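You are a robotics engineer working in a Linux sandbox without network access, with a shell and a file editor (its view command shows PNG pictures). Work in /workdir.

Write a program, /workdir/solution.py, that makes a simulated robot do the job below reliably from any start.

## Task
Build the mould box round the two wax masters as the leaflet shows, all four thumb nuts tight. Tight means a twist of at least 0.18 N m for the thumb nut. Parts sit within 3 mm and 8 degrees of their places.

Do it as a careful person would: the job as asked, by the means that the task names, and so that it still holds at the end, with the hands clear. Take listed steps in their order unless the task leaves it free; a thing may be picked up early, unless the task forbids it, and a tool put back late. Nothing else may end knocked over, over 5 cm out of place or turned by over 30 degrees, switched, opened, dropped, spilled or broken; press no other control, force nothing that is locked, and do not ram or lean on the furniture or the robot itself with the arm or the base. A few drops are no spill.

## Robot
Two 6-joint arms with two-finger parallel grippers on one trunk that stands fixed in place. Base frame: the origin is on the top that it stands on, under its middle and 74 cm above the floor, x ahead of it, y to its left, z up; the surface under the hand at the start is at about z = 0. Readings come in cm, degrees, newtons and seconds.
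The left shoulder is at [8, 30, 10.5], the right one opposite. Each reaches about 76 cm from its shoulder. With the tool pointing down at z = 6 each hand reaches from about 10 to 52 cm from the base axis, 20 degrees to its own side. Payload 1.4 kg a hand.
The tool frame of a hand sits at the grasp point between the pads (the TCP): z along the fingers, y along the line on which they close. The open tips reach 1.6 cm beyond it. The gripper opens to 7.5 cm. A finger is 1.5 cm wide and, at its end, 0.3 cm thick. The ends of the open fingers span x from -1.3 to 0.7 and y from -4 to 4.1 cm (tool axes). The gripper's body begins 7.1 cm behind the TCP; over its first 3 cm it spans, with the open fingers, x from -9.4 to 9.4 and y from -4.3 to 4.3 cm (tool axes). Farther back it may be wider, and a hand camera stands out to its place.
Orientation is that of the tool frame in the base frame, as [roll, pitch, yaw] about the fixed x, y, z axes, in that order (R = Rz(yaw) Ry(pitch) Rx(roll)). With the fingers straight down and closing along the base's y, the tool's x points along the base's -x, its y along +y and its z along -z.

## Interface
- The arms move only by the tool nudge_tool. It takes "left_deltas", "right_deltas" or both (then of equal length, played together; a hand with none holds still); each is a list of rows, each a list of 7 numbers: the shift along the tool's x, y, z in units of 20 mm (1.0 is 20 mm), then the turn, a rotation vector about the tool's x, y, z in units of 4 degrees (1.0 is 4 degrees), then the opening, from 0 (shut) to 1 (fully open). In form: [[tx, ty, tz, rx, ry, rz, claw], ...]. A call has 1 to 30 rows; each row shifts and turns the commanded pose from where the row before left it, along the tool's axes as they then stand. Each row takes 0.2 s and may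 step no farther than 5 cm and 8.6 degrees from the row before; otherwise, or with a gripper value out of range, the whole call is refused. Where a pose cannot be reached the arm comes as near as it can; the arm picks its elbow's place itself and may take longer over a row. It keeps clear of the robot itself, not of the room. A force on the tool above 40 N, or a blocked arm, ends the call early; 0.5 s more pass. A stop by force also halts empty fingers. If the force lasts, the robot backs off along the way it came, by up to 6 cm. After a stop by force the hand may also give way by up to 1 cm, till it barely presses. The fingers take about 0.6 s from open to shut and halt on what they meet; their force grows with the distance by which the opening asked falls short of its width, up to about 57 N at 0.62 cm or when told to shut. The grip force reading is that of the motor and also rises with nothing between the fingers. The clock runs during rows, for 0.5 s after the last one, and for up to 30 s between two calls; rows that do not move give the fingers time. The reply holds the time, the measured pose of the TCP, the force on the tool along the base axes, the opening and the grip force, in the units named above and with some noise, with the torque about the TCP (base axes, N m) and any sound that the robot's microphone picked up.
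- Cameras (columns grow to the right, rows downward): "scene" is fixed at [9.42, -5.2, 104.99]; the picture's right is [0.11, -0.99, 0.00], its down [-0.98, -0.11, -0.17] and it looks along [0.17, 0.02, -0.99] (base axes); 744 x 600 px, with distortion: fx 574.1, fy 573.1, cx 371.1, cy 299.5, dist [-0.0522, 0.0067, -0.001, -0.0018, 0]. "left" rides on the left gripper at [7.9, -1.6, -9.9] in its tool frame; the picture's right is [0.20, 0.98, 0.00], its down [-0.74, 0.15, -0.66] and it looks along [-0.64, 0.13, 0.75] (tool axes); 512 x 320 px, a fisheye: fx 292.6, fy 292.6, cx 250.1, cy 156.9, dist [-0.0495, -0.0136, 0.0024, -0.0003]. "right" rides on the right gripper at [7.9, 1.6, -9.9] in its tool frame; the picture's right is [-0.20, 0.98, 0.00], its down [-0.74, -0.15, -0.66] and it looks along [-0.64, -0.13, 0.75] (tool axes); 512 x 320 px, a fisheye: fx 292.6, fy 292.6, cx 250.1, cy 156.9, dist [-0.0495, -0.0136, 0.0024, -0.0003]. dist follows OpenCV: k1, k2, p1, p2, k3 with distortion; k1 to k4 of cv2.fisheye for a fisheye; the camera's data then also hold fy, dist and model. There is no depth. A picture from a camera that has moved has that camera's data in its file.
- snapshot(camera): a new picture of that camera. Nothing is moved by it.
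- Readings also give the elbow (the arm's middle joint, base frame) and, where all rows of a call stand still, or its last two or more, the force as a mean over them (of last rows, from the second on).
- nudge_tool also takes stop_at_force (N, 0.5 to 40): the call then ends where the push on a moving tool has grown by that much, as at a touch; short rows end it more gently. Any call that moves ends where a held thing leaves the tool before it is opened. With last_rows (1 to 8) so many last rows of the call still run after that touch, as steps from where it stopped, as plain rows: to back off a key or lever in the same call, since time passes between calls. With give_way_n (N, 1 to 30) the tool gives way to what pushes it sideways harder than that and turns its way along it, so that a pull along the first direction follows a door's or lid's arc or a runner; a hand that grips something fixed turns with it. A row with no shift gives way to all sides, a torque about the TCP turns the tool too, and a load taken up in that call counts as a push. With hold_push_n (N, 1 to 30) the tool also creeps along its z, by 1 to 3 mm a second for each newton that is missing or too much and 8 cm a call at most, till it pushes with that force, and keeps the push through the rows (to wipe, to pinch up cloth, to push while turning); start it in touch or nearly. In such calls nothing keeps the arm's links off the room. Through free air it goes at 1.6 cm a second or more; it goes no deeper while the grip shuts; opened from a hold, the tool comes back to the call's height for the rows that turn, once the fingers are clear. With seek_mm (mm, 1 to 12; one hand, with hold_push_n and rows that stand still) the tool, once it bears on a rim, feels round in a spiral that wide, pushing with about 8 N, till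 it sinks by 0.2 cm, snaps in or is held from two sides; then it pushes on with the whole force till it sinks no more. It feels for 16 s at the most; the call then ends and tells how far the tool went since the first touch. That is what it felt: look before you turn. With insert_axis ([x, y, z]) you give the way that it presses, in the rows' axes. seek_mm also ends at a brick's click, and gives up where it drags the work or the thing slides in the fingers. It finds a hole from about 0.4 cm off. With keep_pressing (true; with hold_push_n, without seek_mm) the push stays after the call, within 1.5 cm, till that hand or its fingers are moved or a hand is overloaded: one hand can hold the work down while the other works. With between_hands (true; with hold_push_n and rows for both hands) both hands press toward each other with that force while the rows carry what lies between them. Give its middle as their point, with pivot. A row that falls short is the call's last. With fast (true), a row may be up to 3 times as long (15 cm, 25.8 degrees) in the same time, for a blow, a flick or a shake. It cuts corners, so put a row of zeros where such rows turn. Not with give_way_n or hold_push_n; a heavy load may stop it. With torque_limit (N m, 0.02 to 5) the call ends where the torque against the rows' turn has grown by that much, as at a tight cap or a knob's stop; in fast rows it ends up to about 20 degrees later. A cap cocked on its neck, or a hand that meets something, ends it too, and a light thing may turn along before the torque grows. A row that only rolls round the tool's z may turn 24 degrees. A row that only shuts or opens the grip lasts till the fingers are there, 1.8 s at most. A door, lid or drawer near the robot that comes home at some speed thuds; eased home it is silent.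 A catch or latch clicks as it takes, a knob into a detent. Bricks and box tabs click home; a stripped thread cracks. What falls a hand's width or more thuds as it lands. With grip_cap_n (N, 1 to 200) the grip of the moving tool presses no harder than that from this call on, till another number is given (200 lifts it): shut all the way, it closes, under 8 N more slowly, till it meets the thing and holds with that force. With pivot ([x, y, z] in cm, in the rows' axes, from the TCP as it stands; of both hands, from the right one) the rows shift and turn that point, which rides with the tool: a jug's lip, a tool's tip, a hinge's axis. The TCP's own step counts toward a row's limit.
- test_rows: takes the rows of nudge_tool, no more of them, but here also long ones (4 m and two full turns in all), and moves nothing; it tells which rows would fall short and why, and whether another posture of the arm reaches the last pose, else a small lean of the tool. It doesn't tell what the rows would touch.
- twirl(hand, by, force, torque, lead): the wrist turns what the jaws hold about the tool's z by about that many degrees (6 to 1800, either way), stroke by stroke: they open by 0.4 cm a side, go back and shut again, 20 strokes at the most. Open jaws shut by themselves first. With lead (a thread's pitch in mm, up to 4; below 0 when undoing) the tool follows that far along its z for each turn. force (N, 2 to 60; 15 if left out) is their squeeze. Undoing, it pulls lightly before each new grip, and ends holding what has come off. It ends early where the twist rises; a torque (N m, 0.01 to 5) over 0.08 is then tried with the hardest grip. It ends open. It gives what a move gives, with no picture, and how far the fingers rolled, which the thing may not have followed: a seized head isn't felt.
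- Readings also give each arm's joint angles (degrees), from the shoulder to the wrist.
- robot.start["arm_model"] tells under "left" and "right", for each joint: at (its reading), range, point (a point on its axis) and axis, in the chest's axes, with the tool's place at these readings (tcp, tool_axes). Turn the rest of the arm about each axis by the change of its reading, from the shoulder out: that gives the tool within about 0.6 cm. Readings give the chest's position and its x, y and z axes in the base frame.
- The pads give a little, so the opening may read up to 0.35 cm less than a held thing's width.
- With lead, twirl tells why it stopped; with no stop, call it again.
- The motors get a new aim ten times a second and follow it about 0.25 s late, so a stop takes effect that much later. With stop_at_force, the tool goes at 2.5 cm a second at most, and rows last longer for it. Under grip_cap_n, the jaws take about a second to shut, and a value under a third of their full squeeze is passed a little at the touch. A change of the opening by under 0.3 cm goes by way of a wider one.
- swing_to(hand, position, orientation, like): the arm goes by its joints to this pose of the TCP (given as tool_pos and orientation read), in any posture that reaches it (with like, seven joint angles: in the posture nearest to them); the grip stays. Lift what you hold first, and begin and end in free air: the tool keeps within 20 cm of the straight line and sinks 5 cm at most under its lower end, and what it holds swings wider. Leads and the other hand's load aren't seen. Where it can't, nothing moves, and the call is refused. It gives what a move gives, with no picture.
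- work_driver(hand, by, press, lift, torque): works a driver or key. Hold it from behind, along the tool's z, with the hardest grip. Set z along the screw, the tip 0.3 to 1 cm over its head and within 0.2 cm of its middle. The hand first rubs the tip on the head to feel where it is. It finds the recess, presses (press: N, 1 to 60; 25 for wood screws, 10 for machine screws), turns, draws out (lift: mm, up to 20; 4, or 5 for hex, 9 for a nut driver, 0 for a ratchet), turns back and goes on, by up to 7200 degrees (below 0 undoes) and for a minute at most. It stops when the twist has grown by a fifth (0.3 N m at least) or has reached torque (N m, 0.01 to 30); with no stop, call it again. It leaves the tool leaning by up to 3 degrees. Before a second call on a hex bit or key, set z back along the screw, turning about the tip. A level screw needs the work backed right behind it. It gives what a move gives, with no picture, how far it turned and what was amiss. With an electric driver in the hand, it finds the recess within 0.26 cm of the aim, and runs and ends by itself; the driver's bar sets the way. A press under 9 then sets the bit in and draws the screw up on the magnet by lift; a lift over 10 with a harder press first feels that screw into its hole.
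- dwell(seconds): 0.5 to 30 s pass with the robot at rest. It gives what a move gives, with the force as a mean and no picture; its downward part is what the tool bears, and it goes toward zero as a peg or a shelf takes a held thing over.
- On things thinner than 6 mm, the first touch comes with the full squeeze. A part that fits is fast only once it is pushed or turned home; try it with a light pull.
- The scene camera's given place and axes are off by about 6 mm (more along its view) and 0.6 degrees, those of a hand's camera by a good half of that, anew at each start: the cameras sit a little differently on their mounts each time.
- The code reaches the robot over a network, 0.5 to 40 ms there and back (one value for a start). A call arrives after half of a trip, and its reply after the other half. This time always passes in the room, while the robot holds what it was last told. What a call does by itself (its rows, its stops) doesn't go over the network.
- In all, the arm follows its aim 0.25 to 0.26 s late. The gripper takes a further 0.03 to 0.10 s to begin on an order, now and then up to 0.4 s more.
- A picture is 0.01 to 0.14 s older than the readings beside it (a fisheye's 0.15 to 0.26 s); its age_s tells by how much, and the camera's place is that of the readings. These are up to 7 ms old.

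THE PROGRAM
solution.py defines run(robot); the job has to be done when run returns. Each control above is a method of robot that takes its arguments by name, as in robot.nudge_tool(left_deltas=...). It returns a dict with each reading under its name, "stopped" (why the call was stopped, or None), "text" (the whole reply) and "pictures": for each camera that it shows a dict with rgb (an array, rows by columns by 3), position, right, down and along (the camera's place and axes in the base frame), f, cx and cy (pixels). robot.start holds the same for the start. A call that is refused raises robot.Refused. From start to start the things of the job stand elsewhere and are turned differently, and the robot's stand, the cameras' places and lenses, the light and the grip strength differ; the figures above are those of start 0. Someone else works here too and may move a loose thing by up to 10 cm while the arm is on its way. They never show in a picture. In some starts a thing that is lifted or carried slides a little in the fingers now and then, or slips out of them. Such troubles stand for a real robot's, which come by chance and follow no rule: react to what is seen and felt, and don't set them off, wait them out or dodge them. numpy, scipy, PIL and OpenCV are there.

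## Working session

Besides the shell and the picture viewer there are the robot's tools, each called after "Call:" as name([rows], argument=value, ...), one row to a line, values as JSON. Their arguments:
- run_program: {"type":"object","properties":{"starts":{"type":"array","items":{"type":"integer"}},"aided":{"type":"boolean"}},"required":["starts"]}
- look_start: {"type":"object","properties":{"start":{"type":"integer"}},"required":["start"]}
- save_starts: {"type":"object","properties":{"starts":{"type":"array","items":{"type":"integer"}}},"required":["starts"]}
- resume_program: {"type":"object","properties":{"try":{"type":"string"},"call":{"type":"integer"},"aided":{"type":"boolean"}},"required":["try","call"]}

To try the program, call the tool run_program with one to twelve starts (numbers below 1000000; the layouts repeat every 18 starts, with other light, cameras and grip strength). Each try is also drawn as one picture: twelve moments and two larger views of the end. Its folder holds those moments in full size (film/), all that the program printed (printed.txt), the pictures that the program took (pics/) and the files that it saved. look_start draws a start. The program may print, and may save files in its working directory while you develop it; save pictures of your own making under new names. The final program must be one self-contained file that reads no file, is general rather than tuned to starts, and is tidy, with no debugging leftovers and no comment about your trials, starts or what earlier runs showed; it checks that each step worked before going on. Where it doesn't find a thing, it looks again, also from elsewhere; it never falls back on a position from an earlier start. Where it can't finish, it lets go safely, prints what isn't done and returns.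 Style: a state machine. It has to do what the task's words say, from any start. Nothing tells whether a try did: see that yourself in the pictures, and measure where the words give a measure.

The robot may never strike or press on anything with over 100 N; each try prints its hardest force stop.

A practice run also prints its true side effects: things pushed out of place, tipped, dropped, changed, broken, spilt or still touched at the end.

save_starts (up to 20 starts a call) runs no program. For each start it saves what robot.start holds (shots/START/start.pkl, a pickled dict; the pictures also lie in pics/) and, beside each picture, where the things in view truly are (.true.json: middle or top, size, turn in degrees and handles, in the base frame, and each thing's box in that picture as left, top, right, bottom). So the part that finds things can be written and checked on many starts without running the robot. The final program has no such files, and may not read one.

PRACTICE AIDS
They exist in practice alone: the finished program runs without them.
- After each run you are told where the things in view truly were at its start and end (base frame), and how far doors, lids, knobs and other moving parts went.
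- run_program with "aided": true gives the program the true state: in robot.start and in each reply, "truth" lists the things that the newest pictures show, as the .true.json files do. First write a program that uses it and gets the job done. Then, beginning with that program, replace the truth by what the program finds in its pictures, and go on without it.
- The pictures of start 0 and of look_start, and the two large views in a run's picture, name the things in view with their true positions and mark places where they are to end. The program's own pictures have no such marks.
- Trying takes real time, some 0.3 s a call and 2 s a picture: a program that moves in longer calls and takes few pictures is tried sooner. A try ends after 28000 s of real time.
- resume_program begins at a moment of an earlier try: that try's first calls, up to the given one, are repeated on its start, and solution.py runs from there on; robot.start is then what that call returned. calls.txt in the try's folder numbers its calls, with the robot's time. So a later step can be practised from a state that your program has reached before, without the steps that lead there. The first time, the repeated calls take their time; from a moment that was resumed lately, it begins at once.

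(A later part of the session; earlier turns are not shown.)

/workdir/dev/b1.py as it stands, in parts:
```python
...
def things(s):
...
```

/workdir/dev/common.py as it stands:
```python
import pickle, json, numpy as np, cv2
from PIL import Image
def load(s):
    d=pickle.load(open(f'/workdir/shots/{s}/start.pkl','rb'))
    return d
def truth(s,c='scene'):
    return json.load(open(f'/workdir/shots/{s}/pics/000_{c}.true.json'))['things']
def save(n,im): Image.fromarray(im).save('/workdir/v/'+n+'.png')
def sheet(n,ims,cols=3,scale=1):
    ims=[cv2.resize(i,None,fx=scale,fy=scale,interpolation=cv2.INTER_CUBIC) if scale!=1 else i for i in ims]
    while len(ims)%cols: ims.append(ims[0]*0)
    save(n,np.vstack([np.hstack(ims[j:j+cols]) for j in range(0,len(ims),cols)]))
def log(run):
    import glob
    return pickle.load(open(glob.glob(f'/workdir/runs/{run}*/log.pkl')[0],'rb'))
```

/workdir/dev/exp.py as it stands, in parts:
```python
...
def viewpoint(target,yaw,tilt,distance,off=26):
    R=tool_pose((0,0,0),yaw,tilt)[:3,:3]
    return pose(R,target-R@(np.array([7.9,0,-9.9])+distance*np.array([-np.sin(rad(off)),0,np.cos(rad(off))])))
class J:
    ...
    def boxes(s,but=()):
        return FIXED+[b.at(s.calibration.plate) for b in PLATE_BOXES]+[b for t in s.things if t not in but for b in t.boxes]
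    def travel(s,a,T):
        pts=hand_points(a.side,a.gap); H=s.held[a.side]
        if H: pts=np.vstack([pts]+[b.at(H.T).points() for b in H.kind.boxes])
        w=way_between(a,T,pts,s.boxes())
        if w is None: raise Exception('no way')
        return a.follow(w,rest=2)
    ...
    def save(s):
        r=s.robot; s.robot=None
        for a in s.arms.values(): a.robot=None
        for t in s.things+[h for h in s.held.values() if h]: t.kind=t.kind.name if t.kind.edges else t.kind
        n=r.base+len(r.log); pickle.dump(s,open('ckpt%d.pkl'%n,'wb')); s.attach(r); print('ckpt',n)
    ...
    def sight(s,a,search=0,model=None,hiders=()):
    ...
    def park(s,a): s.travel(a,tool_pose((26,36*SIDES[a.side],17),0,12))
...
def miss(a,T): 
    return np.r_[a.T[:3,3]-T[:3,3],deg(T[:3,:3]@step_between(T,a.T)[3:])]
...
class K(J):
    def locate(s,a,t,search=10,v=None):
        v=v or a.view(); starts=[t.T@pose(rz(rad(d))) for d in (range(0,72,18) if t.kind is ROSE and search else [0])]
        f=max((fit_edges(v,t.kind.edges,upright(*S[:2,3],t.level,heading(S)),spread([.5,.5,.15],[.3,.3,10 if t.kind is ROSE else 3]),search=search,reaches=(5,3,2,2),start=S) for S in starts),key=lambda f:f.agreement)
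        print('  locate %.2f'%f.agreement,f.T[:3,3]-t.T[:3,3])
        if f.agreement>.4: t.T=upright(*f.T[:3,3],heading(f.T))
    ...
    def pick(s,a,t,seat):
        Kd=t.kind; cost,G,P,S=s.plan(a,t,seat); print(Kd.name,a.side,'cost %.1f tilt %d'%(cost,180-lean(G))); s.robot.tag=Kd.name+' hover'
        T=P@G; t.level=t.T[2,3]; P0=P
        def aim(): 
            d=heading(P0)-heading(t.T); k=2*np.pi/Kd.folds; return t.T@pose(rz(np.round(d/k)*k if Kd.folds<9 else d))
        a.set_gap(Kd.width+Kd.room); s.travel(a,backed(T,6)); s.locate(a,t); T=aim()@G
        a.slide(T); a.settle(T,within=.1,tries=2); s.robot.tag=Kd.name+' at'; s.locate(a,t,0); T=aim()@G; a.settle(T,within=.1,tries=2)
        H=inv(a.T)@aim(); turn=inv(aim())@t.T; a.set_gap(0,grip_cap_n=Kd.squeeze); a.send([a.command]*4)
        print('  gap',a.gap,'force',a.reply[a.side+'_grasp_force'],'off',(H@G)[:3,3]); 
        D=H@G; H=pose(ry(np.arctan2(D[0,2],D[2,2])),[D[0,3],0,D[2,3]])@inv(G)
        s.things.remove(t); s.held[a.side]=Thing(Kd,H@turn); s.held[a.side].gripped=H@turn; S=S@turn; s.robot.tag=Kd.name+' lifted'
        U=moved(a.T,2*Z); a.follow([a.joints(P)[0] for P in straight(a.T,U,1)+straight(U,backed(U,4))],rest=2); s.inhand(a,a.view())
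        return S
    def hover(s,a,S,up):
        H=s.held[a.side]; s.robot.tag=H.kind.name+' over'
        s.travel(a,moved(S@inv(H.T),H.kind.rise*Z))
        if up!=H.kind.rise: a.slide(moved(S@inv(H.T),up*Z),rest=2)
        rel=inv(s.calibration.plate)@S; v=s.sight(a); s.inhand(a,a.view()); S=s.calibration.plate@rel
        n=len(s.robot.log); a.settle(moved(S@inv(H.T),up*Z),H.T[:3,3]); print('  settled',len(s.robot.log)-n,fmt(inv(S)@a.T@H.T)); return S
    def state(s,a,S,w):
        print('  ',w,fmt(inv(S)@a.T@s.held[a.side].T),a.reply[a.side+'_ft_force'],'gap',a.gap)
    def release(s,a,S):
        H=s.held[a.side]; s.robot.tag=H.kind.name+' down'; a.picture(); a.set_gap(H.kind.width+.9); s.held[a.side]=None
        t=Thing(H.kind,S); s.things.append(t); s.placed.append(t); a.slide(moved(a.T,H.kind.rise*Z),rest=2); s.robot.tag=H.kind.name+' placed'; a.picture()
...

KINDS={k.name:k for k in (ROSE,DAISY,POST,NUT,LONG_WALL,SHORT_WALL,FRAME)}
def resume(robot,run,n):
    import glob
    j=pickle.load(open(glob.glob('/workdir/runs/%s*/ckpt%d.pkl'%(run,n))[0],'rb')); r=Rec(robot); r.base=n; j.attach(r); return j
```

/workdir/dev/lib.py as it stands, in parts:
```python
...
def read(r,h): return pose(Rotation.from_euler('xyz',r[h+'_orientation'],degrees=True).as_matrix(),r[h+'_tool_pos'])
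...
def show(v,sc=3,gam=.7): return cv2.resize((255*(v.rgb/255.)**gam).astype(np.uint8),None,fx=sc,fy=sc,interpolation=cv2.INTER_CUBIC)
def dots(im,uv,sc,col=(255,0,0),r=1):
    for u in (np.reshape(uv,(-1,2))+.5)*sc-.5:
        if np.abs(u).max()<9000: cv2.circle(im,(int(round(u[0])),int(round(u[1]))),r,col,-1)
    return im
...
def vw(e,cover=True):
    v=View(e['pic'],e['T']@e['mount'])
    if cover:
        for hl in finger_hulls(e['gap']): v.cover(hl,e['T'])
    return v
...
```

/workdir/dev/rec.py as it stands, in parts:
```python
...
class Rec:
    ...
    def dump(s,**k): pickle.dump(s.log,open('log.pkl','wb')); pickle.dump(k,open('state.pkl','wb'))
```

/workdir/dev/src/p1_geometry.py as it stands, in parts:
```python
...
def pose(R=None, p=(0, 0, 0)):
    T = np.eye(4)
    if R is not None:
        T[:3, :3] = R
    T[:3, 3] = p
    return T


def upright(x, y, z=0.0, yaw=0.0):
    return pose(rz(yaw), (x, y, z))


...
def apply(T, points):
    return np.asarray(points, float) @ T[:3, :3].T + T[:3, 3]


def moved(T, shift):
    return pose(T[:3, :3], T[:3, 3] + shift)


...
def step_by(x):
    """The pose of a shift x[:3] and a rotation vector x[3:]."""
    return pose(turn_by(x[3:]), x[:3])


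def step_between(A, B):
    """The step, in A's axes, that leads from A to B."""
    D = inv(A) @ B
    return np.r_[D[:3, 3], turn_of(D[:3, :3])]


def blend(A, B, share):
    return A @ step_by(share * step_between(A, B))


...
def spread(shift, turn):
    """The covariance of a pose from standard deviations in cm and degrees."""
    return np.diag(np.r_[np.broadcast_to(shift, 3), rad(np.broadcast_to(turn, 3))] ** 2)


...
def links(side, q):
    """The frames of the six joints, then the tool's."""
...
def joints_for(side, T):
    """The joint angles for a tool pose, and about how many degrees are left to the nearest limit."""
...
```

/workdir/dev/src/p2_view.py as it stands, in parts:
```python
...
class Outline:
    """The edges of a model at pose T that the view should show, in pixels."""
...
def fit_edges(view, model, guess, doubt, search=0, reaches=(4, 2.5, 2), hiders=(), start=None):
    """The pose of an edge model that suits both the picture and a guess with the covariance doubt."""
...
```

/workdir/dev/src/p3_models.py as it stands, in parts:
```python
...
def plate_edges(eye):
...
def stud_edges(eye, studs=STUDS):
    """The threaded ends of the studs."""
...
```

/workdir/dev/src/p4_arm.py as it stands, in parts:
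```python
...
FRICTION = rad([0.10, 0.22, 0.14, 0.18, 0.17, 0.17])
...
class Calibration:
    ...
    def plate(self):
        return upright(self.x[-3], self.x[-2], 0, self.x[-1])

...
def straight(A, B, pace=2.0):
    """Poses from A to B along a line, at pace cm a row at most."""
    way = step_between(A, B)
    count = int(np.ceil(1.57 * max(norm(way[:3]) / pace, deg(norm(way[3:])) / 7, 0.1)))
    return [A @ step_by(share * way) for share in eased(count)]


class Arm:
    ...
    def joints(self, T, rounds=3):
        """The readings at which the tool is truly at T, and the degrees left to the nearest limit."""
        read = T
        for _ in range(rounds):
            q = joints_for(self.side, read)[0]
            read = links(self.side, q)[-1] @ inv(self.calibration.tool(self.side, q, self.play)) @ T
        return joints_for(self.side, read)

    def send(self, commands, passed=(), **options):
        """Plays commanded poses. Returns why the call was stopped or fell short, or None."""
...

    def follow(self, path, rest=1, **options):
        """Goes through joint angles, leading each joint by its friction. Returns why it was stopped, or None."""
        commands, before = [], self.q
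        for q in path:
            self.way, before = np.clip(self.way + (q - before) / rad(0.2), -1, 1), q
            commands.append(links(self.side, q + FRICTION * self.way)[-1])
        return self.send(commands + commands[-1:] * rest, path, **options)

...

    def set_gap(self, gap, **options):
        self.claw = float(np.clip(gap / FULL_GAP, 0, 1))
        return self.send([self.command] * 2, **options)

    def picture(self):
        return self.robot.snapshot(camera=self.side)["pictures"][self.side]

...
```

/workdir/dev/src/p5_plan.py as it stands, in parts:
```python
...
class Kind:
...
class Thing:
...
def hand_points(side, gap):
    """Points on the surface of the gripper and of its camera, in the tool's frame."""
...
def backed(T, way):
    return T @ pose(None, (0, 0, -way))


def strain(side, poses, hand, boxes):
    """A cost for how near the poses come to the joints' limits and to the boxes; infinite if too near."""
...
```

View /workdir/runs/015_start0/film.png

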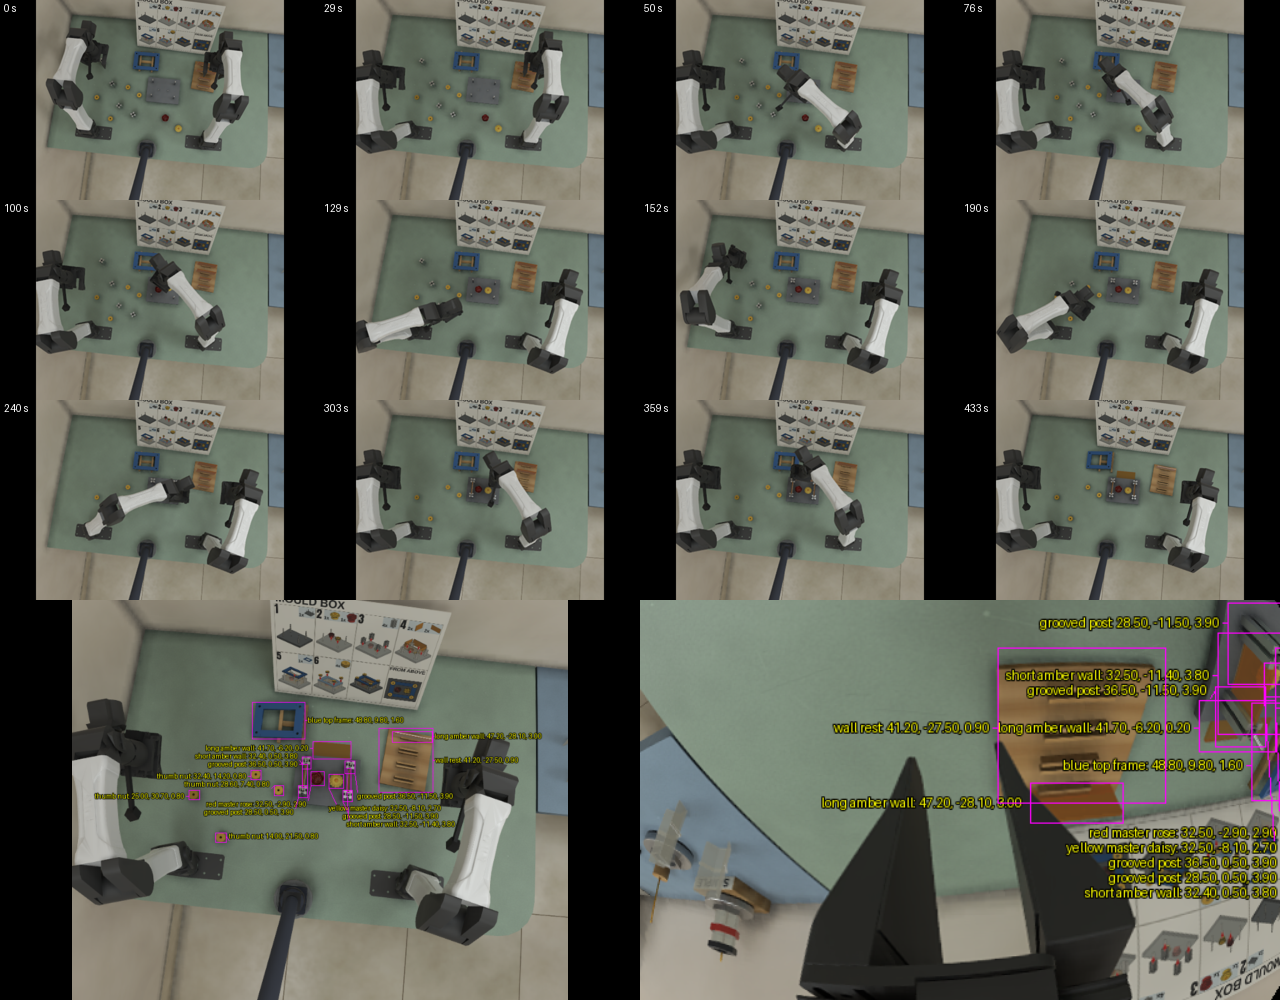

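```bash
cd /workdir/dev; cat > c1.py <<'E'
from common import *
from lib import *
import sys
Lg=log(sys.argv[1]); st=load(0)
for h in SIDES:
    C=read(st,h); qp=joints_for(h,C)[0]; out=[]
    for e in Lg:
        if e['call']!='nudge_tool' or h+'_deltas' not in e['args']: continue
        rows=np.array(e['args'][h+'_deltas']); qs=[]
        for r in rows: C=C@step_by(np.r_[r[:3]*2,rad(r[3:6]*4)]); qs.append(joints_for(h,C)[0])
        R=read(e['r'],h); q=joints_for(h,R)[0]
        if e['r']['stopped'] or 'hold_push_n' in e['args']:
            print(h,e['n'],'STOP',str(e['r']['stopped'])[:30]); C=R; qp=q; continue
        if len(rows)>4 and e['n']<int(sys.argv[2]): print(h[0],e['n'],'%-14s'%e['tag'],len(rows),'cart',R[:3,3]-C[:3,3],'q-c',deg(q-qs[-1]),'dir',np.sign(q-qp).astype(int))
        qp=q
E
python c1.py 014 120
```

```text
l 2 cal            18 cart [ 0.1   0.07 -0.21] q-c [ 0.09  0.54 -0.29  0.24  0.23 -0.22] dir [-1 -1  1 -1 -1  1]
l 4 cal            19 cart [ 0.06 -0.    0.  ] q-c [ 0.2  -0.07  0.07 -0.19 -0.31  0.25] dir [-1  1 -1  1  1 -1]
l 6 cal            22 cart [-0.03  0.06  0.06] q-c [-0.16 -0.29  0.34 -0.2   0.5  -0.42] dir [ 1  1 -1  1 -1  1]
l 8 cal            14 cart [ 0.03 -0.02 -0.13] q-c [ 0.16  0.63 -0.55  0.52 -0.39  0.37] dir [-1 -1  1 -1  1 -1]
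l 10 cal            14 cart [0.03 0.03 0.12] q-c [ 0.2  -0.54  0.53 -0.56 -0.35  0.43] dir [-1  1 -1  1  1 -1]
l 12 cal            16 cart [-0.1   0.05 -0.25] q-c [-0.13  0.15  0.31 -0.09  0.2  -0.25] dir [ 1 -1  1 -1 -1  1]
l 14 cal            15 cart [0.33 0.05 0.04] q-c [-0.03  0.31 -0.35 -0.41 -0.18  0.22] dir [ 1 -1  1  1  1 -1]
l 76 post hover     13 cart [-0.24  0.21  0.02] q-c [-0.14 -0.66  0.36  0.36 -0.17 -0.05] dir [-1 -1  1 -1  1 -1]
l 78 post hover     6 cart [-0.09  0.01  0.13] q-c [-0.27 -0.29 -0.09  0.34  0.26 -0.49] dir [ 1  1  1 -1  1  1]
l 85 post lifted    10 cart [-0.02  0.2  -0.29] q-c [ 0.25  0.19  0.45 -0.08 -0.14  0.3 ] dir [ 1 -1 -1  1 -1  1]
l 87 post over      13 cart [-0.15 -0.02 -0.15] q-c [-0.12 -0.07  0.44 -0.19 -0.15  0.19] dir [ 1  1 -1  1  1 -1]
left 95 STOP stopped in row 26 (left hand):
l 98 post down      8 cart [ 0.01  0.03 -0.07] q-c [-0.08 -0.42  0.83 -0.69  0.32 -0.14] dir [ 1 -1 -1  1  1  1]
l 101 post hover     14 cart [0.04 0.06 0.06] q-c [-0.05  0.14 -0.42  0.47  0.29  0.11] dir [ 1 -1  1 -1 -1  1]
l 103 post hover     6 cart [-0.12  0.06  0.08] q-c [ 0.06 -0.31  0.09  0.32  0.1   0.1 ] dir [-1  1 -1 -1  1 -1]
l 111 post lifted    10 cart [-0.01  0.08 -0.44] q-c [-0.02  0.58  0.19 -0.28  0.3   0.17] dir [ 1 -1 -1  1 -1  1]
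l 113 post over      17 cart [ 0.01  0.09 -0.24] q-c [ 0.06 -0.22  0.89 -0.67 -0.04  0.29] dir [-1  1 -1  1  1 -1]
left 143 STOP stopped in row 26 (left hand):
r 16 cal            15 cart [ 0.01 -0.1  -0.07] q-c [-0.09  0.17 -0.03  0.14 -0.22  0.37] dir [ 1 -1  1 -1  1 -1]
r 18 cal            19 cart [0.12 0.04 0.08] q-c [-0.22 -0.06 -0.1  -0.23  0.15 -0.46] dir [ 1  1 -1  1 -1  1]
r 20 cal            16 cart [ 0.01 -0.   -0.07] q-c [ 0.12  0.24 -0.1   0.11 -0.24  0.02] dir [-1 -1  1 -1  1 -1]
r 22 cal            14 cart [-0.01 -0.02  0.  ] q-c [ 0.12 -0.22  0.26 -0.32 -0.3   0.49] dir [-1  1 -1  1  1 -1]
r 24 cal            25 cart [-0.08 -0.05  0.  ] q-c [-0.08 -0.39  0.51 -0.33  0.28 -0.09] dir [ 1  1 -1  1 -1  1]
r 26 cal            16 cart [-0.1  -0.16 -0.04] q-c [-0.11 -0.15  0.14  0.28 -0.03  0.04] dir [-1 -1  1 -1  1 -1]
r 28 cal            12 cart [ 0.02  0.05 -0.31] q-c [ 0.02 -0.23  0.9  -0.81  0.1   0.18] dir [-1 -1 -1  1 -1 -1]
r 30 rose hover     14 cart [-0.04 -0.15  0.11] q-c [-0.22 -0.3   0.01  0.38  0.21  0.05] dir [ 1  1  1 -1 -1  1]
r 32 rose hover     6 cart [-0.01  0.    0.1 ] q-c [-0.19 -0.07 -0.19  0.31  0.29  0.15] dir [ 1  1  1 -1  1  1]
r 36 rose lifted    10 cart [-0.06 -0.21 -0.22] q-c [-0.18 -0.23  0.7  -0.3   0.2  -0.27] dir [-1 -1 -1  1  1 -1]
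r 38 rose over      10 cart [ 0.02 -0.21  0.03] q-c [-0.22 -0.9   1.23 -0.86 -0.02 -0.13] dir [-1  1 -1  1  1 -1]
r 39 rose over      7 cart [ 0.12 -0.13  0.2 ] q-c [-0.23 -0.4   0.13 -0.03  0.04 -0.42] dir [ 1  1  1 -1 -1  1]
r 47 rose over      8 cart [ 0.08 -0.03  0.74] q-c [-0.1  -0.96 -0.31  0.59 -0.08  0.03] dir [-1  1  1 -1  1 -1]
r 50 rose down      8 cart [-0.07 -0.15 -0.48] q-c [-0.09  0.12  0.92 -0.51  0.03 -0.01] dir [-1 -1 -1  1  1 -1]
r 53 daisy hover    12 cart [-0.01 -0.03 -0.03] q-c [-0.41 -0.01  0.08 -0.06  0.45 -0.4 ] dir [ 1 -1  1 -1 -1  1]
r 55 daisy hover    6 cart [-0.07  0.02  0.16] q-c [-0.15 -0.46 -0.1   0.35  0.33  0.22] dir [-1  1  1 -1  1 -1]
r 59 daisy lifted   10 cart [-0.05 -0.04 -0.3 ] q-c [ 0.05  0.26  0.55 -0.49  0.06 -0.1 ] dir [ 1 -1 -1  1 -1  1]
r 61 daisy over     11 cart [ 0.07 -0.09 -0.02] q-c [ 0.07 -0.24  0.38 -0.4  -0.64  0.36] dir [-1  1 -1  1  1 -1]
r 62 daisy over     7 cart [ 0.17 -0.09  0.33] q-c [ 0.02 -0.2  -0.48  0.46 -0.69  0.19] dir [-1  1  1 -1  1 -1]
r 69 daisy over     7 cart [ 0.03 -0.07  0.78] q-c [-0.19 -0.77 -0.81  1.36  0.17 -0.03] dir [-1  1  1 -1 -1  1]
r 72 daisy down     8 cart [ 0.04  0.07 -0.49] q-c [-0.01  0.7   0.19 -0.37  0.06  0.14] dir [-1 -1 -1  1  1 -1]
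r 74 daisy placed   14 cart [ 0.07  0.18 -0.08] q-c [ 0.6  -0.33  0.46 -0.51 -0.22  0.49] dir [-1 -1  1  1 -1  1]
```

```bash
cd /workdir/dev; python - <<'E'
import re
s=open('src/p4_arm.py').read()
old=s[s.index('    def follow(self'):s.index('    def set_gap')]
new='''    def follow(self, path, **options):
        """Goes through joint angles in free air, leading each joint by its friction. Returns why it was stopped, or None."""
        commands, before = [], self.q
        for q in path:
            self.way, before = np.clip(self.way + (q - before) / rad(0.2), -1, 1), q
            commands.append(links(self.side, q + FRICTION * self.way)[-1])
        stopped = self.send(commands + commands[-1:] * 2, path, **options)
        if not stopped:
            implied = links(self.side, self.q + FRICTION * self.way)[-1]
            drift = step_between(self.command, implied)
            self.command = blend(self.command, implied, np.clip(max(norm(drift[:3]) / 0.6, deg(norm(drift[3:])) / 1.5), 0.3, 1))
        return stopped

    def slide(self, T, pace=2.0, **options):
        """Moves the tool along a line to the true pose T."""
        return self.follow([self.joints(P)[0] for P in straight(self.T, T, pace)], **options)

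    def lead(self, start, poses, **options):
        """Moves the command as the true poses go on from start, wherever the tool is held back."""
        origin = self.command @ inv(links(self.side, self.joints(start)[0])[-1])
        return self.send([origin @ links(self.side, self.joints(T)[0])[-1] for T in list(poses) + [poses[-1]]], **options)

    def mend(self, T, point, gains):
        """The step of the command that takes away so much of the tool's miss of T, at a point of it."""
        turn = 0.8 * step_between(self.T, T)[3:]
        shift = self.T[:3, :3].T @ ((apply(T, point) - apply(self.T, point)) * gains)
        return step_by(np.r_[shift - np.cross(turn, point), turn])

    def settle(self, T, point=(0, 0, 0), within=0.05, tries=6):
        """Works against the joints' friction till a point of the tool lies as it does at T, above all sideways."""
        for left in range(tries, -1, -1):
            shift, turn = apply(T, point) - apply(self.T, point), step_between(self.T, T)[3:]
            if norm(shift * [1, 1, 0.35]) < within and deg(norm(turn)) < 9 * within:
                return True
            if left and self.send([self.command @ self.mend(T, point, [1.0, 1.0, 0.7])] * 2):
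                break
        return False

    def steer(self, start, poses, point):
        """Goes through near poses one by one, and mends the sideways miss of each on the way to the next."""
        for before, T in zip([start] + poses, poses):
            self.send([self.command @ self.mend(before, point, [0.8, 0.8, 0]) @ inv(before) @ T] * 2)

'''
s=s.replace(old,new); open('src/p4_arm.py','w').write(s)
s=open('exp.py').read()
s=s.replace(',rest=2','')
s=s.replace("a.set_gap(Kd.width+Kd.room); s.travel(a,backed(T,6)); s.locate(a,t)","a.set_gap(Kd.width+Kd.room); s.travel(a,backed(T,6)); print('  arrive',miss(a,backed(T,6))); a.settle(backed(T,6),within=.2,tries=2); s.locate(a,t)")
s=s.replace("        s.things.remove(t); s.held","        assert abs(a.gap-Kd.width)<.4\n        s.things.remove(t); s.held")
s=s.replace('''KINDS={k.name''','''    def wall(s,a,t,seat):
        S=s.pick(a,t,s.calibration.plate@seat); S=s.hover(a,S,5.4); H=s.held[a.side]; half=H.kind.boxes[0].half[0]
        e=np.sign((inv(S)@a.T)[0,0]) or 1; corner=np.array([e*half,0,0])
        def at(inset,z,tilt): return S@pose(None,corner+[-e*inset,0,z])@pose(ry(e*tilt))@pose(None,-corner)@inv(H.T)
        tilt=.65/(2*half); pt=apply(H.T,corner)
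        a.lead(a.T,[at(.2,4.9,tilt)]); ok=a.settle(at(.2,4.9,tilt),pt,within=.07); s.state(a,S,'tilted %s'%ok)
        a.steer(at(.2,4.9,tilt),[at(.2,z,tilt) for z in (4.6,4.3,4.0)],pt); s.state(a,S,'corner'); print('   corner',apply(inv(S)@a.T@H.T,corner)-corner); s.robot.tag='wall corner'; a.picture()
        a.lead(at(.2,4,tilt),[at(-.15,4,tilt)]); s.state(a,S,'push')
        a.lead(at(-.15,4,tilt),[at(-.15,4-.3*k,tilt*(1-k)) for k in (.3,.6,1)]); s.state(a,S,'level')
        a.lead(at(-.15,3.7,0),[at(0,3.2,0)]); s.state(a,S,'in'); a.picture()
        assert (inv(S)@a.T@H.T)[2,3]<3.9
        a.lead(at(0,3.2,0),[at(0,z,0) for z in np.linspace(2.9,-.4,9)]); s.state(a,S,'down')
        assert (inv(S)@a.T@H.T)[2,3]<.3
        s.release(a,S)
    def peg(s,a,t,seat,entry,release=True):
        S=s.pick(a,t,s.calibration.plate@seat); S=s.hover(a,S,entry+.5); H=s.held[a.side]
        at=lambda z: moved(S,z*Z)@inv(H.T)
        a.steer(at(entry+.5),[at(entry+z) for z in (.2,-.1,-.4)],H.T[:3,3]); s.state(a,S,'entry'); s.robot.tag=H.kind.name+' entry'; a.picture()
        if not release: return S
        a.lead(at(entry-.4),[at(entry-.9)]); s.state(a,S,'in')
        assert (inv(S)@a.T@H.T)[2,3]<entry-.3
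        a.lead(at(entry-.9),[at(z) for z in np.linspace(entry-1,-.4,7)]); s.state(a,S,'down')
        assert (inv(S)@a.T@H.T)[2,3]<.3
        s.release(a,S)
KINDS={k.name''')
open('exp.py','w').write(s)
E
cat > ../solution.py <<'E'
import sys; sys.path.insert(0,'/workdir/dev')
from exp import *
def run(robot):
    j=resume(robot,'014',173); L,R=j.arms['left'],j.arms['right']
    try:
        g=lambda K:[t for t in j.things if t.kind is K and t not in j.placed]
        for y in (6,-6): j.wall(R,g(SHORT_WALL)[-1],upright(0,y,1.6))
        for x in (4,-4): j.wall(R,g(LONG_WALL)[-1],upright(x,0,1.6,np.pi/2))
        j.save()
        j.peg(R,g(FRAME)[0],upright(0,0,6.1,np.pi/2),2.03)
        j.park(R); j.save()
    finally: j.robot.dump(x=j.calibration.x)
E
```

```text
(no output)
```

Call:
resume_program(try="014_start0", call=173)

```text
start 0: the program crashed; ended at 358 s after 97 calls; force stops 0; side effects: mb wall is still touched; picture: runs/016_start0/film.png
truly, at the start (base frame, cm): red master rose middle [17.4, -8.1, 1.3], turned -2.0 degrees; yellow master daisy middle [12.5, -15.7, 1.1], turned 34.0 degrees; grooved post middle [17.3, 9.1, 2.3], turned -145.0 degrees; grooved post middle [45.5, 30.2, 2.3], turned -26.0 degrees; grooved post middle [21.4, 17.2, 2.3], turned 58.0 degrees; grooved post middle [33.0, 22.6, 2.3], turned 36.0 degrees; long amber wall middle [49.4, -28.6, 3.0], turned -95.0 degrees; long amber wall middle [45.2, -28.2, 3.0], turned -95.0 degrees; short amber wall middle [41.0, -27.8, 3.0], turned -95.0 degrees; short amber wall middle [36.8, -27.4, 3.0], turned -95.0 degrees; blue top frame middle [48.6, 5.7, 1.6], turned -89.0 degrees; thumb nut middle [25.0, 30.7, 0.8], turned 26.0 degrees; thumb nut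 middle [14.0, 21.5, 0.8], turned 131.0 degrees; thumb nut middle [28.6, 7.4, 0.8], turned -34.0 degrees; thumb nut middle [32.4, 14.2, 0.8], turned -156.0 degrees; wall rest middle [43.1, -28.0, 0.9], turned -95.0 degrees
truly, at the end (base frame, cm): red master rose middle [32.5, -2.9, 2.9], turned -16.0 degrees; yellow master daisy middle [32.5, -8.1, 2.7], turned 75.0 degrees; grooved post middle [36.5, 0.5, 3.9], turned -90.0 degrees; grooved post middle [36.5, -11.5, 3.9], turned 0.0 degrees; grooved post middle [28.5, 0.5, 3.9], turned 90.0 degrees; grooved post middle [28.5, -11.5, 3.9], turned -1.0 degrees; long amber wall middle [49.4, -28.6, 3.0], turned -95.0 degrees; long amber wall middle [36.6, -5.8, 8.4], turned -91.0 degrees; short amber wall middle [32.6, -11.5, 3.8], turned -180.0 degrees; short amber wall middle [32.5, 0.5, 3.8], turned -180.0 degrees; blue top frame middle [48.6, 5.7, 1.6], turned -89.0 degrees; thumb nut middle [25.0, 30.7, 0.8], turned 26.0 degrees; thumb nut middle [14.0, 21.5, 0.8], turned 131.0 degrees; thumb nut middle [28.6, 7.4, 0.8], turned -34.0 degrees; thumb nut middle [32.4, 14.2, 0.8], turned -156.0 degrees; mould box plate middle [32.5, -5.5, 4.1], turned -90.0 degrees
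] tilt[ 5.84 -0.08] [0.9, 1.2, 0.2] gap 0.32
   level [ 0.06 -0.11  3.97] tilt[1.16 0.16] [-0.3, -1.1, -0.5] gap 0.32
   in [-0.06 -0.05  3.72] tilt[1.13 0.04] [-0.6, 0.0, 1.1] gap 0.32
   down [-0.06 -0.01  0.08] tilt[1.03 0.01] [-0.1, 0.0, 0.3] gap 0.32
short wall right cost 2.6 tilt 10
  arrive [-0.    0.01  0.04 -0.11  0.25  0.13]
  locate 0.69 [ 0.04 -0.08 -0.  ]
  locate 0.69 [-0.04 -0.06  0.05]
  gap 0.32 force 36.2 off [ 0.03  0.05 -0.12]
  inhand 0.83 [ 0.06 -0.01  0.05] [ 0.2  -0.96 -0.31]
  sight 0.81 n268 [ 0.02  0.09 -0.03] [ 0.09 -0.06 -0.14]
  inhand 0.87 [ 0.06 -0.02  0.04] [ 0.07 -1.13 -0.3 ]
  settled 1 [-0.02  0.01  5.52] tilt[0.36 0.17]
   tilted True [-0.15 -0.03  5.17] tilt[ 5.67 -0.08] [0.2, -0.2, 0.2] gap 0.32
   corner [-0.16  0.03  4.35] tilt[ 5.78 -0.04] [-0.4, 0.6, 0.1] gap 0.32
   corner [-0.18  0.03  4.02]
   push [-0.03  0.1   4.36] tilt[ 5.78 -0.03] [0.6, 0.2, 0.3] gap 0.32
   level [-0.07  0.02  3.81] tilt[1.23 0.35] [0.4, 0.0, 0.4] gap 0.32
   in [-0.16  0.04  3.56] tilt[1.1  0.33] [0.1, 0.5, 0.1] gap 0.32
   down [-0.17  0.05  0.08] tilt[0.71 0.13] [0.1, 0.4, 2.9] gap 0.32
long wall right cost 2.3 tilt 19
  arrive [ 0.02 -0.07  0.25 -0.27 -0.33 -0.18]
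  locate 0.72 [ 0.01 -0.07 -0.04]
  locate 0.78 [ 0.01 -0.03 -0.04]
  gap 0.32 force 35.3 off [ 0.04 -0.01 -0.11]
  inhand 0.88 [ 0.02 -0.01  0.06] [-0.12  0.05 -0.54]
  sight 0.74 n166 [-0.01  0.04 -0.  ] [ 0.01 -0.   -0.02]
  inhand 0.89 [ 0.02 -0.01  0.06] [-0.13  0.13 -0.54]
  settled 4 [-0.03  0.01  5.47] tilt[-0.09 -0.22]
   tilted True [-0.17  0.    5.14] tilt[3.66 0.  ] [-0.1, 0.1, -0.9] gap 0.32
   corner [-0.18 -0.02  4.69] tilt[ 3.76 -0.08] [-0.2, -0.5, 0.6] gap 0.32
   corner [-0.19 -0.04  4.34]
   push [-0.05 -0.01  4.6 ] tilt[ 3.67 -0.07] [1.0, 0.0, 0.2] gap 0.32
   level [0.11 0.13 4.35] tilt[ 0.87 -0.78] [-1.4, -1.2, 0.0] gap 0.32
   in [0.07 0.11 4.32] tilt[ 0.86 -0.77] [-0.3, -0.6, 3.3] gap 0.32
Traceback (most recent call last):
  File "solution.py", line 8, in run
    for x in (4,-4): j.wall(R,g(LONG_WALL)[-1],upright(x,0,1.6,np.pi/2))
                     ~~~~~~^^^^^^^^^^^^^^^^^^^^^^^^^^^^^^^^^^^^^^^^^^^^^
  File "/workdir/dev/exp.py", line 126, in wall
    assert (inv(S)@a.T@H.T)[2,3]<3.9
           ^^^^^^^^^^^^^^^^^^^^^^^^^
AssertionError
```

```bash
cd /workdir/dev; cat > c2.py <<'E'
from common import *
from lib import *
import sys
KINDS={k.name:k for k in (ROSE,DAISY,POST,NUT,LONG_WALL,SHORT_WALL,FRAME)}
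L=[e for e in log(sys.argv[1]) if 'pic' in e]
print([(e['n'],e['tag']) for e in L])
ims=[]; sc=2.5
for e in L:
    if str(e['n']) not in sys.argv[2].split(','): continue
    v=vw(e); im=show(v,sc)
    if e['held']:
        o=Outline(v,KINDS[e['held'][0]].edges,e['T']@e['held'][1]); dots(im,o.uv,sc,(255,0,255))
    for k,T in e['things']:
        if k in KINDS and norm(T[:2,3]-e['T'][:2,3])<14: dots(im,Outline(v,KINDS[k].edges,T).uv,sc,(255,255,0))
    dots(im,Outline(v,lambda eye:np.vstack([plate_edges(eye),stud_edges(eye)]),e['plate']).uv,sc,(0,255,255))
    im=np.ascontiguousarray(im[:640,250:1200]); cv2.putText(im,'%d %s'%(e['n'],e['tag']),(5,18),0,.6,(255,255,0),2); ims.append(im)
if ims: sheet('a',ims,2)
E
python c2.py 016 0
```

```text
[(176, 'short wall hover'), (180, 'short wall at'), (186, 'short wall lifted'), (188, 'short wall over'), (189, 'short wall over'), (200, 'wall corner'), (204, 'wall corner'), (206, 'short wall down'), (209, 'short wall placed'), (212, 'short wall hover'), (216, 'short wall at'), (221, 'short wall lifted'), (223, 'short wall over'), (224, 'short wall over'), (231, 'wall corner'), (235, 'wall corner'), (237, 'short wall down'), (240, 'short wall placed'), (243, 'long wall hover'), (247, 'long wall at'), (251, 'long wall lifted'), (253, 'long wall over'), (254, 'long wall over'), (266, 'wall corner'), (270, 'wall corner')]
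```

```bash
cd /workdir/dev; python c2.py 016 243,247,253,270 >/dev/null
```

```text
(no output)
```

View /workdir/v/a.png

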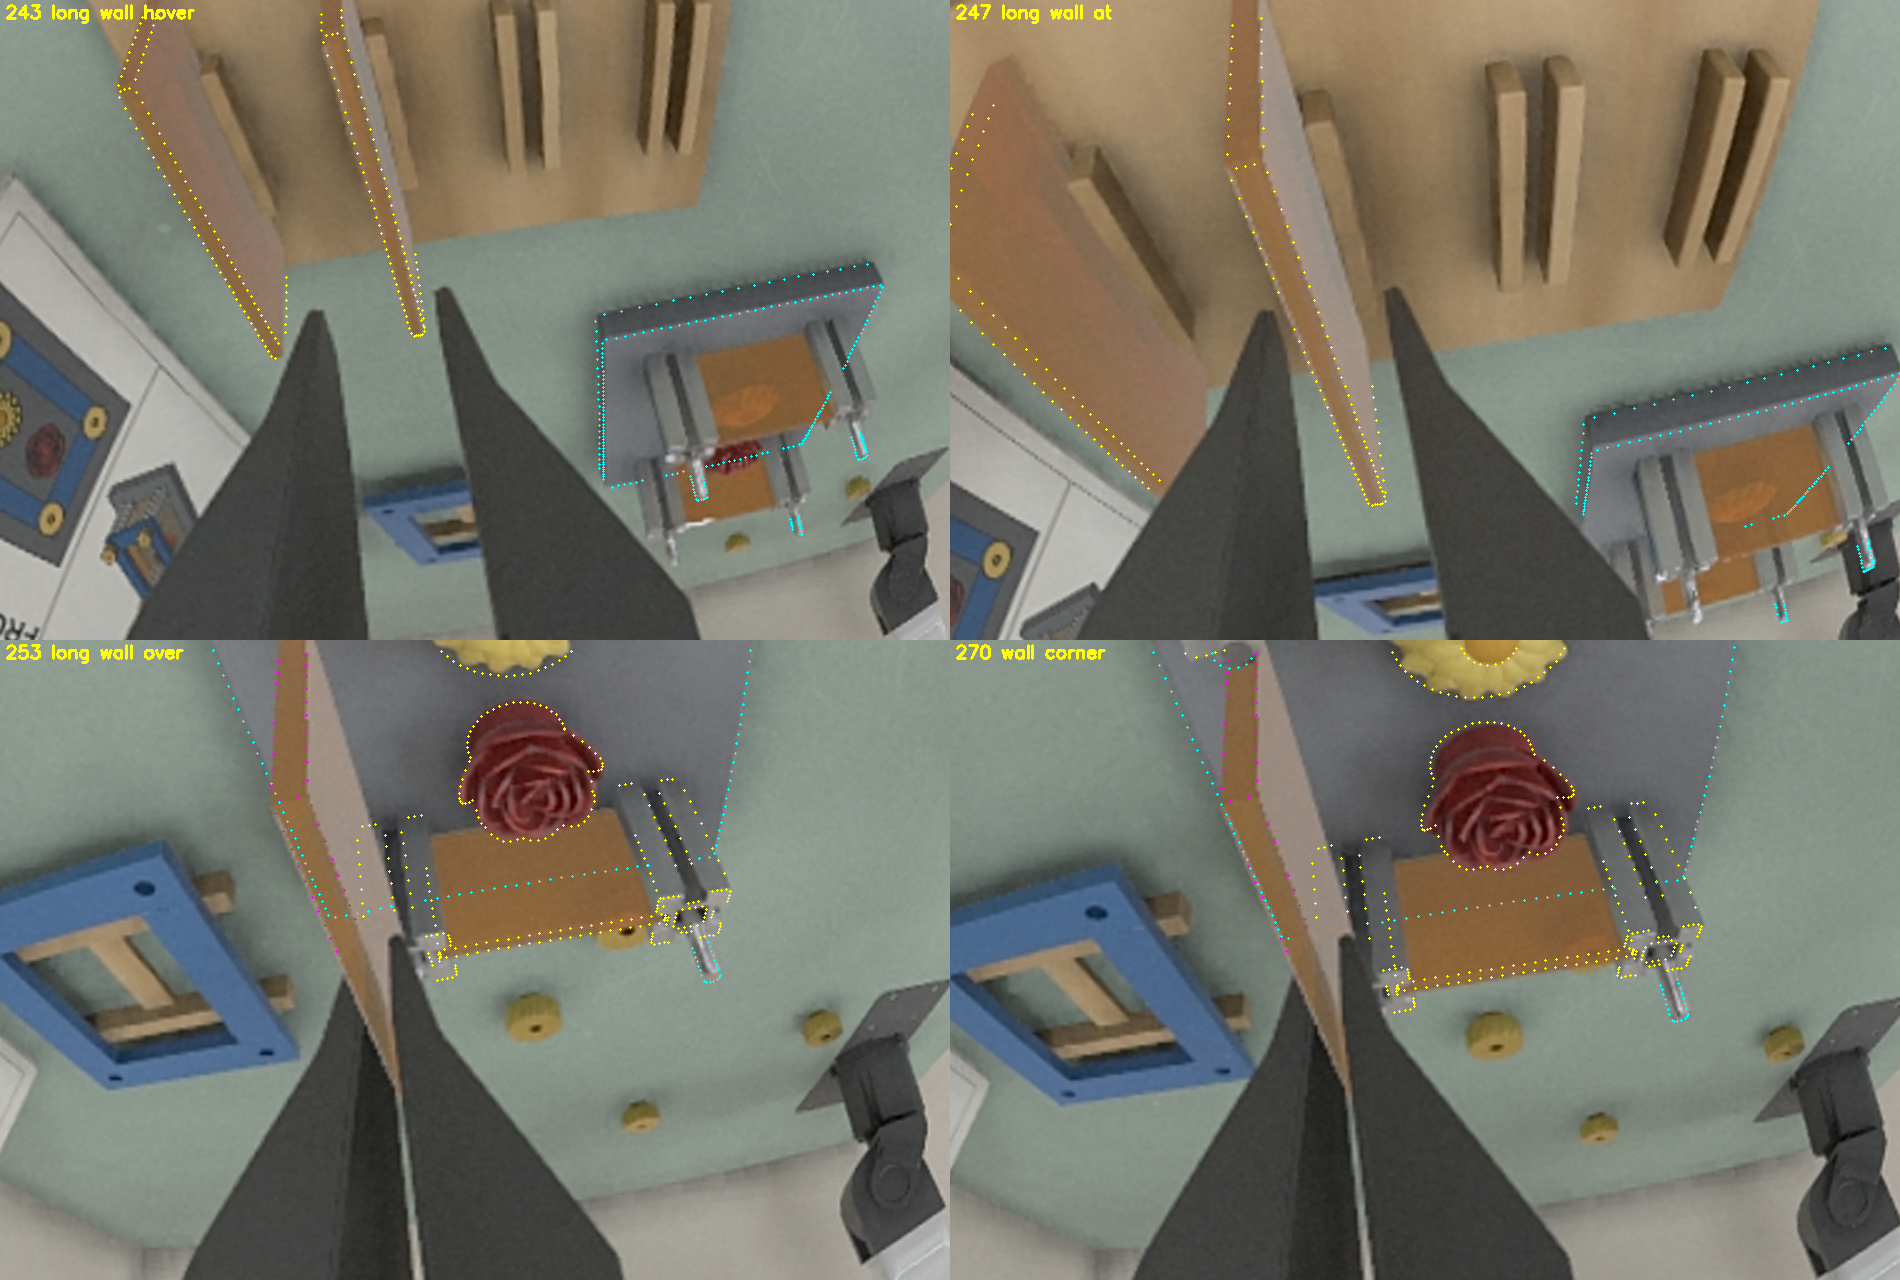

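```bash
cd /workdir/dev; cat > c3.py <<'E'
from common import *
from lib import *
import sys
L={e['n']:e for e in log('016') if 'pic' in e}
for n in (176,180,186,212,216,221,243,247,251,253,270):
    e=L[n]; v=vw(e); K=LONG_WALL if n>240 else SHORT_WALL
    if e['held']: T=e['T']@e['held'][1]
    else: T=min([T for k,T in e['things'] if k==K.name],key=lambda T:norm((inv(e['T'])@T)[1,3])+.1*norm((inv(e['T'])@T)[:3,3]))
    for sp in (spread(1,[.3,.3,3]),spread(1,[3,3,3])):
        f=fit_edges(v,K.edges,T,sp,reaches=(5,3,2,2,2))
        C=np.linalg.inv(f.information+np.linalg.inv(sp))
        print(n,'%.2f'%f.agreement,'shift',f.T[:3,3]-T[:3,3],deg(step_between(T,f.T)[3:]),'sd',np.sqrt(np.diag(C))[:3],'in tool',(inv(e['T'])@f.T@[0,0,4.1,1])[:3])
E
python c3.py; python - <<'E'
import sys; sys.path.insert(0,'/workdir/dev')
from common import *
print([ (t['name'],t['size'],t['foot_top_z']) for t in truth(0) if 'wall' in t['name']])
for e in log('016'):
    if 243<e['n']<253 and e['call']!='snapshot': r=e['r']; print(e['n'],r['clock'],r['right_tool_pos'],r['right_orientation'],r['right_ft_force'],r['right_finger_gap'])
E
```

```text
176 0.69 shift [ 0.02  0.17 -0.26] [ 0.11  0.03 -0.16] sd [0.26 0.04 0.2 ] in tool [-0.11  0.02  6.32]
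176 0.73 shift [ 0.18  0.65 -0.61] [ 1.05  2.04 -0.15] sd [0.42 0.07 0.33] in tool [-0.31 -0.01  6.77]
180 0.75 shift [-0.05 -0.17  0.14] [0.02 0.18 0.27] sd [0.13 0.03 0.08] in tool [ 0.16  0.02 -0.36]
180 0.83 shift [ 0.19  0.66 -0.23] [1.13 2.99 0.82] sd [0.27 0.05 0.15] in tool [-0.31 -0.06  0.21]
186 0.92 shift [-0.01  0.2  -0.12] [ 0.08 -0.03  1.45] sd [0.29 0.16 0.24] in tool [-0.15  0.03  0.19]
186 0.93 shift [ 0.02  0.16 -0.16] [ 0.25 -0.67  1.1 ] sd [0.33 0.16 0.3 ] in tool [-0.13  0.01  0.22]
212 0.69 shift [ 0.04 -0.09  0.01] [ 0.13  0.04 -0.36] sd [0.11 0.03 0.13] in tool [ 0.09 -0.06  6.01]
212 0.76 shift [ 0.24  0.44 -0.47] [ 1.59  3.02 -0.27] sd [0.34 0.06 0.33] in tool [-0.16 -0.11  6.55]
216 0.69 shift [-0.04 -0.09  0.07] [0.   0.13 0.1 ] sd [0.1  0.03 0.07] in tool [ 0.03 -0.07 -0.24]
216 0.77 shift [ 0.15  0.52 -0.32] [0.89 2.99 0.66] sd [0.25 0.06 0.18] in tool [-0.32 -0.15  0.22]
221 0.89 shift [ 0.06  0.18 -0.44] [ 0.04 -0.02  0.9 ] sd [0.23 0.11 0.3 ] in tool [-0.08 -0.04  0.35]
221 0.89 shift [ 0.08  0.18 -0.52] [ 0.09 -0.54  0.72] sd [0.28 0.13 0.37] in tool [-0.1  -0.05  0.43]
243 0.72 shift [ 0.01 -0.05 -0.06] [-0.03  0.11 -0.36] sd [0.12 0.03 0.1 ] in tool [0.06 0.05 6.29]
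243 0.80 shift [ 0.23  0.94 -0.87] [0.46 4.24 0.08] sd [0.37 0.09 0.34] in tool [-0.33 -0.04  7.31]
247 0.80 shift [ 0.08  0.17 -0.34] [-0.09  0.1   0.13] sd [0.1  0.03 0.1 ] in tool [-0.04 -0.08  0.24]
247 0.86 shift [ 0.17  0.57 -0.42] [0.25 3.25 0.62] sd [0.18 0.05 0.12] in tool [-0.18 -0.1   0.38]
251 0.90 shift [ 0.11  0.17 -0.34] [-0.01 -0.02  0.21] sd [0.14 0.07 0.17] in tool [-0.01 -0.1   0.27]
251 0.91 shift [ 0.11  0.09 -0.44] [-0.32 -1.2  -0.07] sd [0.22 0.07 0.27] in tool [ 0.02 -0.12  0.37]
253 0.90 shift [ 0.06  0.19 -0.23] [-0.01 -0.02  0.03] sd [0.15 0.07 0.17] in tool [-0.04 -0.07  0.23]
253 0.91 shift [ 0.06  0.08 -0.35] [-0.41 -1.42 -0.35] sd [0.22 0.08 0.27] in tool [ 0.01 -0.1   0.35]
270 0.88 shift [ 0.08  0.2  -0.26] [-0.   -0.02 -0.11] sd [0.15 0.07 0.18] in tool [-0.04 -0.08  0.28]
270 0.87 shift [ 0.08  0.11 -0.39] [-0.4  -1.4  -0.43] sd [0.23 0.08 0.27] in tool [ 0.01 -0.11  0.4 ]
[('long amber wall', [10.5, 0.4, 4.4], [0.8, 5.2]), ('long amber wall', [10.5, 0.4, 4.4], [0.8, 5.2]), ('short amber wall', [6.5, 0.4, 4.4], [0.8, 5.2]), ('short amber wall', [6.5, 0.4, 4.4], [0.8, 5.2]), ('wall rest', [13.0, 16.5, 1.8], [0.0, 1.8])]
244 331.9 [45.32, -28.02, 4.82] [-178.5, 17.8, -91.9] [-0.9, 0.2, 0.3] 2.02
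245 332.8 [45.3, -27.75, 4.57] [-178.8, 17.8, -91.9] [-0.4, 0.9, 0.7] 2.02
246 333.7 [45.44, -27.75, 4.55] [-178.7, 17.8, -91.9] [-2.2, -0.7, 0.1] 2.02
248 335.6 [45.46, -27.7, 4.59] [-178.7, 18.0, -92.0] [-0.1, -0.3, 1.0] 0.32
249 336.9 [45.46, -27.7, 4.59] [-178.7, 18.0, -92.0] [-0.6, 0.0, -0.2] 0.32
250 339.4 [45.44, -29.04, 10.16] [-179.0, 17.9, -92.1] [-1.1, -0.5, 0.1] 0.32
252 344.2 [36.8, -5.07, 11.55] [-177.3, 19.2, -87.3] [0.8, 1.4, 0.7] 0.32
```

```bash
cd /workdir/dev; cat > ../solution.py <<'E'
import sys; sys.path.insert(0,'/workdir/dev')
from exp import *
def run(robot):
    j=resume(robot,'014',173); L,R=j.arms['left'],j.arms['right']; j.robot.base=270
    try:
        e=[e for e in log('016') if e['n']==270][0]
        j.things.append(Thing(Kind('x',[Box(e['T']@pose(None,(0,0,-11)),np.array([10,5,6.5])),Box(e['T']@pose(None,(-2,0,-2)),np.array([4,1.5,3.5])),Box(e['T']@pose(None,(-4,0,-22)),np.array([5,5,8]))]),np.eye(4)))
        L.set_gap(7.5); j.robot.tag='side'
        for tgt,yaws in (((36.5,-11,6.5),(-20,-35,-10)),((36.5,0,6.5),(-50,-40,-60)),((36.5,-3,6.5),(-110,-100,-90))):
            for T in [viewpoint(np.array(tgt),y,t,d,30) for d in (20,23,26,30) for t in (45,38,30) for y in yaws]:
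                if strain('left',[T],hand_points('left',7.5),j.boxes())<2.5:
                    try: j.travel(L,T)
                    except Exception: continue
                    j.sight(L,8); break
        j.robot.snapshot(camera='right')
    finally: j.robot.dump(x=j.calibration.x)
E
```

```text
(no output)
```

Call:
resume_program(try="016_start0", call=270)

```text
start 0: the program ran to its end; ended at 371 s after 8 calls; force stops 0; side effects: mb wall is still touched; picture: runs/017_start0/film.png
truly, at the start (base frame, cm): red master rose middle [17.4, -8.1, 1.3], turned -2.0 degrees; yellow master daisy middle [12.5, -15.7, 1.1], turned 34.0 degrees; grooved post middle [17.3, 9.1, 2.3], turned -145.0 degrees; grooved post middle [45.5, 30.2, 2.3], turned -26.0 degrees; grooved post middle [21.4, 17.2, 2.3], turned 58.0 degrees; grooved post middle [33.0, 22.6, 2.3], turned 36.0 degrees; long amber wall middle [49.4, -28.6, 3.0], turned -95.0 degrees; long amber wall middle [45.2, -28.2, 3.0], turned -95.0 degrees; short amber wall middle [41.0, -27.8, 3.0], turned -95.0 degrees; short amber wall middle [36.8, -27.4, 3.0], turned -95.0 degrees; blue top frame middle [48.6, 5.7, 1.6], turned -89.0 degrees; thumb nut middle [25.0, 30.7, 0.8], turned 26.0 degrees; thumb nut middle [14.0, 21.5, 0.8], turned 131.0 degrees; thumb nut middle [28.6, 7.4, 0.8], turned -34.0 degrees; thumb nut middle [32.4, 14.2, 0.8], turned -156.0 degrees; wall rest middle [43.1, -28.0, 0.9], turned -95.0 degrees
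truly, at the end (base frame, cm): red master rose middle [32.5, -2.9, 2.9], turned -16.0 degrees; yellow master daisy middle [32.5, -8.1, 2.7], turned 75.0 degrees; grooved post middle [36.5, 0.5, 3.9], turned -90.0 degrees; grooved post middle [36.5, -11.5, 3.9], turned 0.0 degrees; grooved post middle [28.5, 0.5, 3.9], turned 90.0 degrees; grooved post middle [28.5, -11.5, 3.9], turned -1.0 degrees; long amber wall middle [49.4, -28.6, 3.0], turned -95.0 degrees; long amber wall middle [36.6, -5.7, 8.3], turned -91.0 degrees; short amber wall middle [32.6, -11.5, 3.8], turned -180.0 degrees; short amber wall middle [32.5, 0.5, 3.8], turned -180.0 degrees; blue top frame middle [48.6, 5.7, 1.6], turned -89.0 degrees; thumb nut middle [25.0, 30.7, 0.8], turned 26.0 degrees; thumb nut middle [14.0, 21.5, 0.8], turned 131.0 degrees; thumb nut middle [28.6, 7.4, 0.8], turned -34.0 degrees; thumb nut middle [32.4, 14.2, 0.8], turned -156.0 degrees; mould box plate middle [32.5, -5.5, 4.1], turned -90.0 degrees
  sight 0.64 n450 [ 0.09 -0.06 -0.07] [-0.05 -0.08  0.04]
  sight 0.66 n370 [0.04 0.03 0.  ] [ 0.1   0.05 -0.16]
  sight 0.62 n466 [ 0.02  0.07 -0.08] [ 0.09  0.01 -0.02]
```

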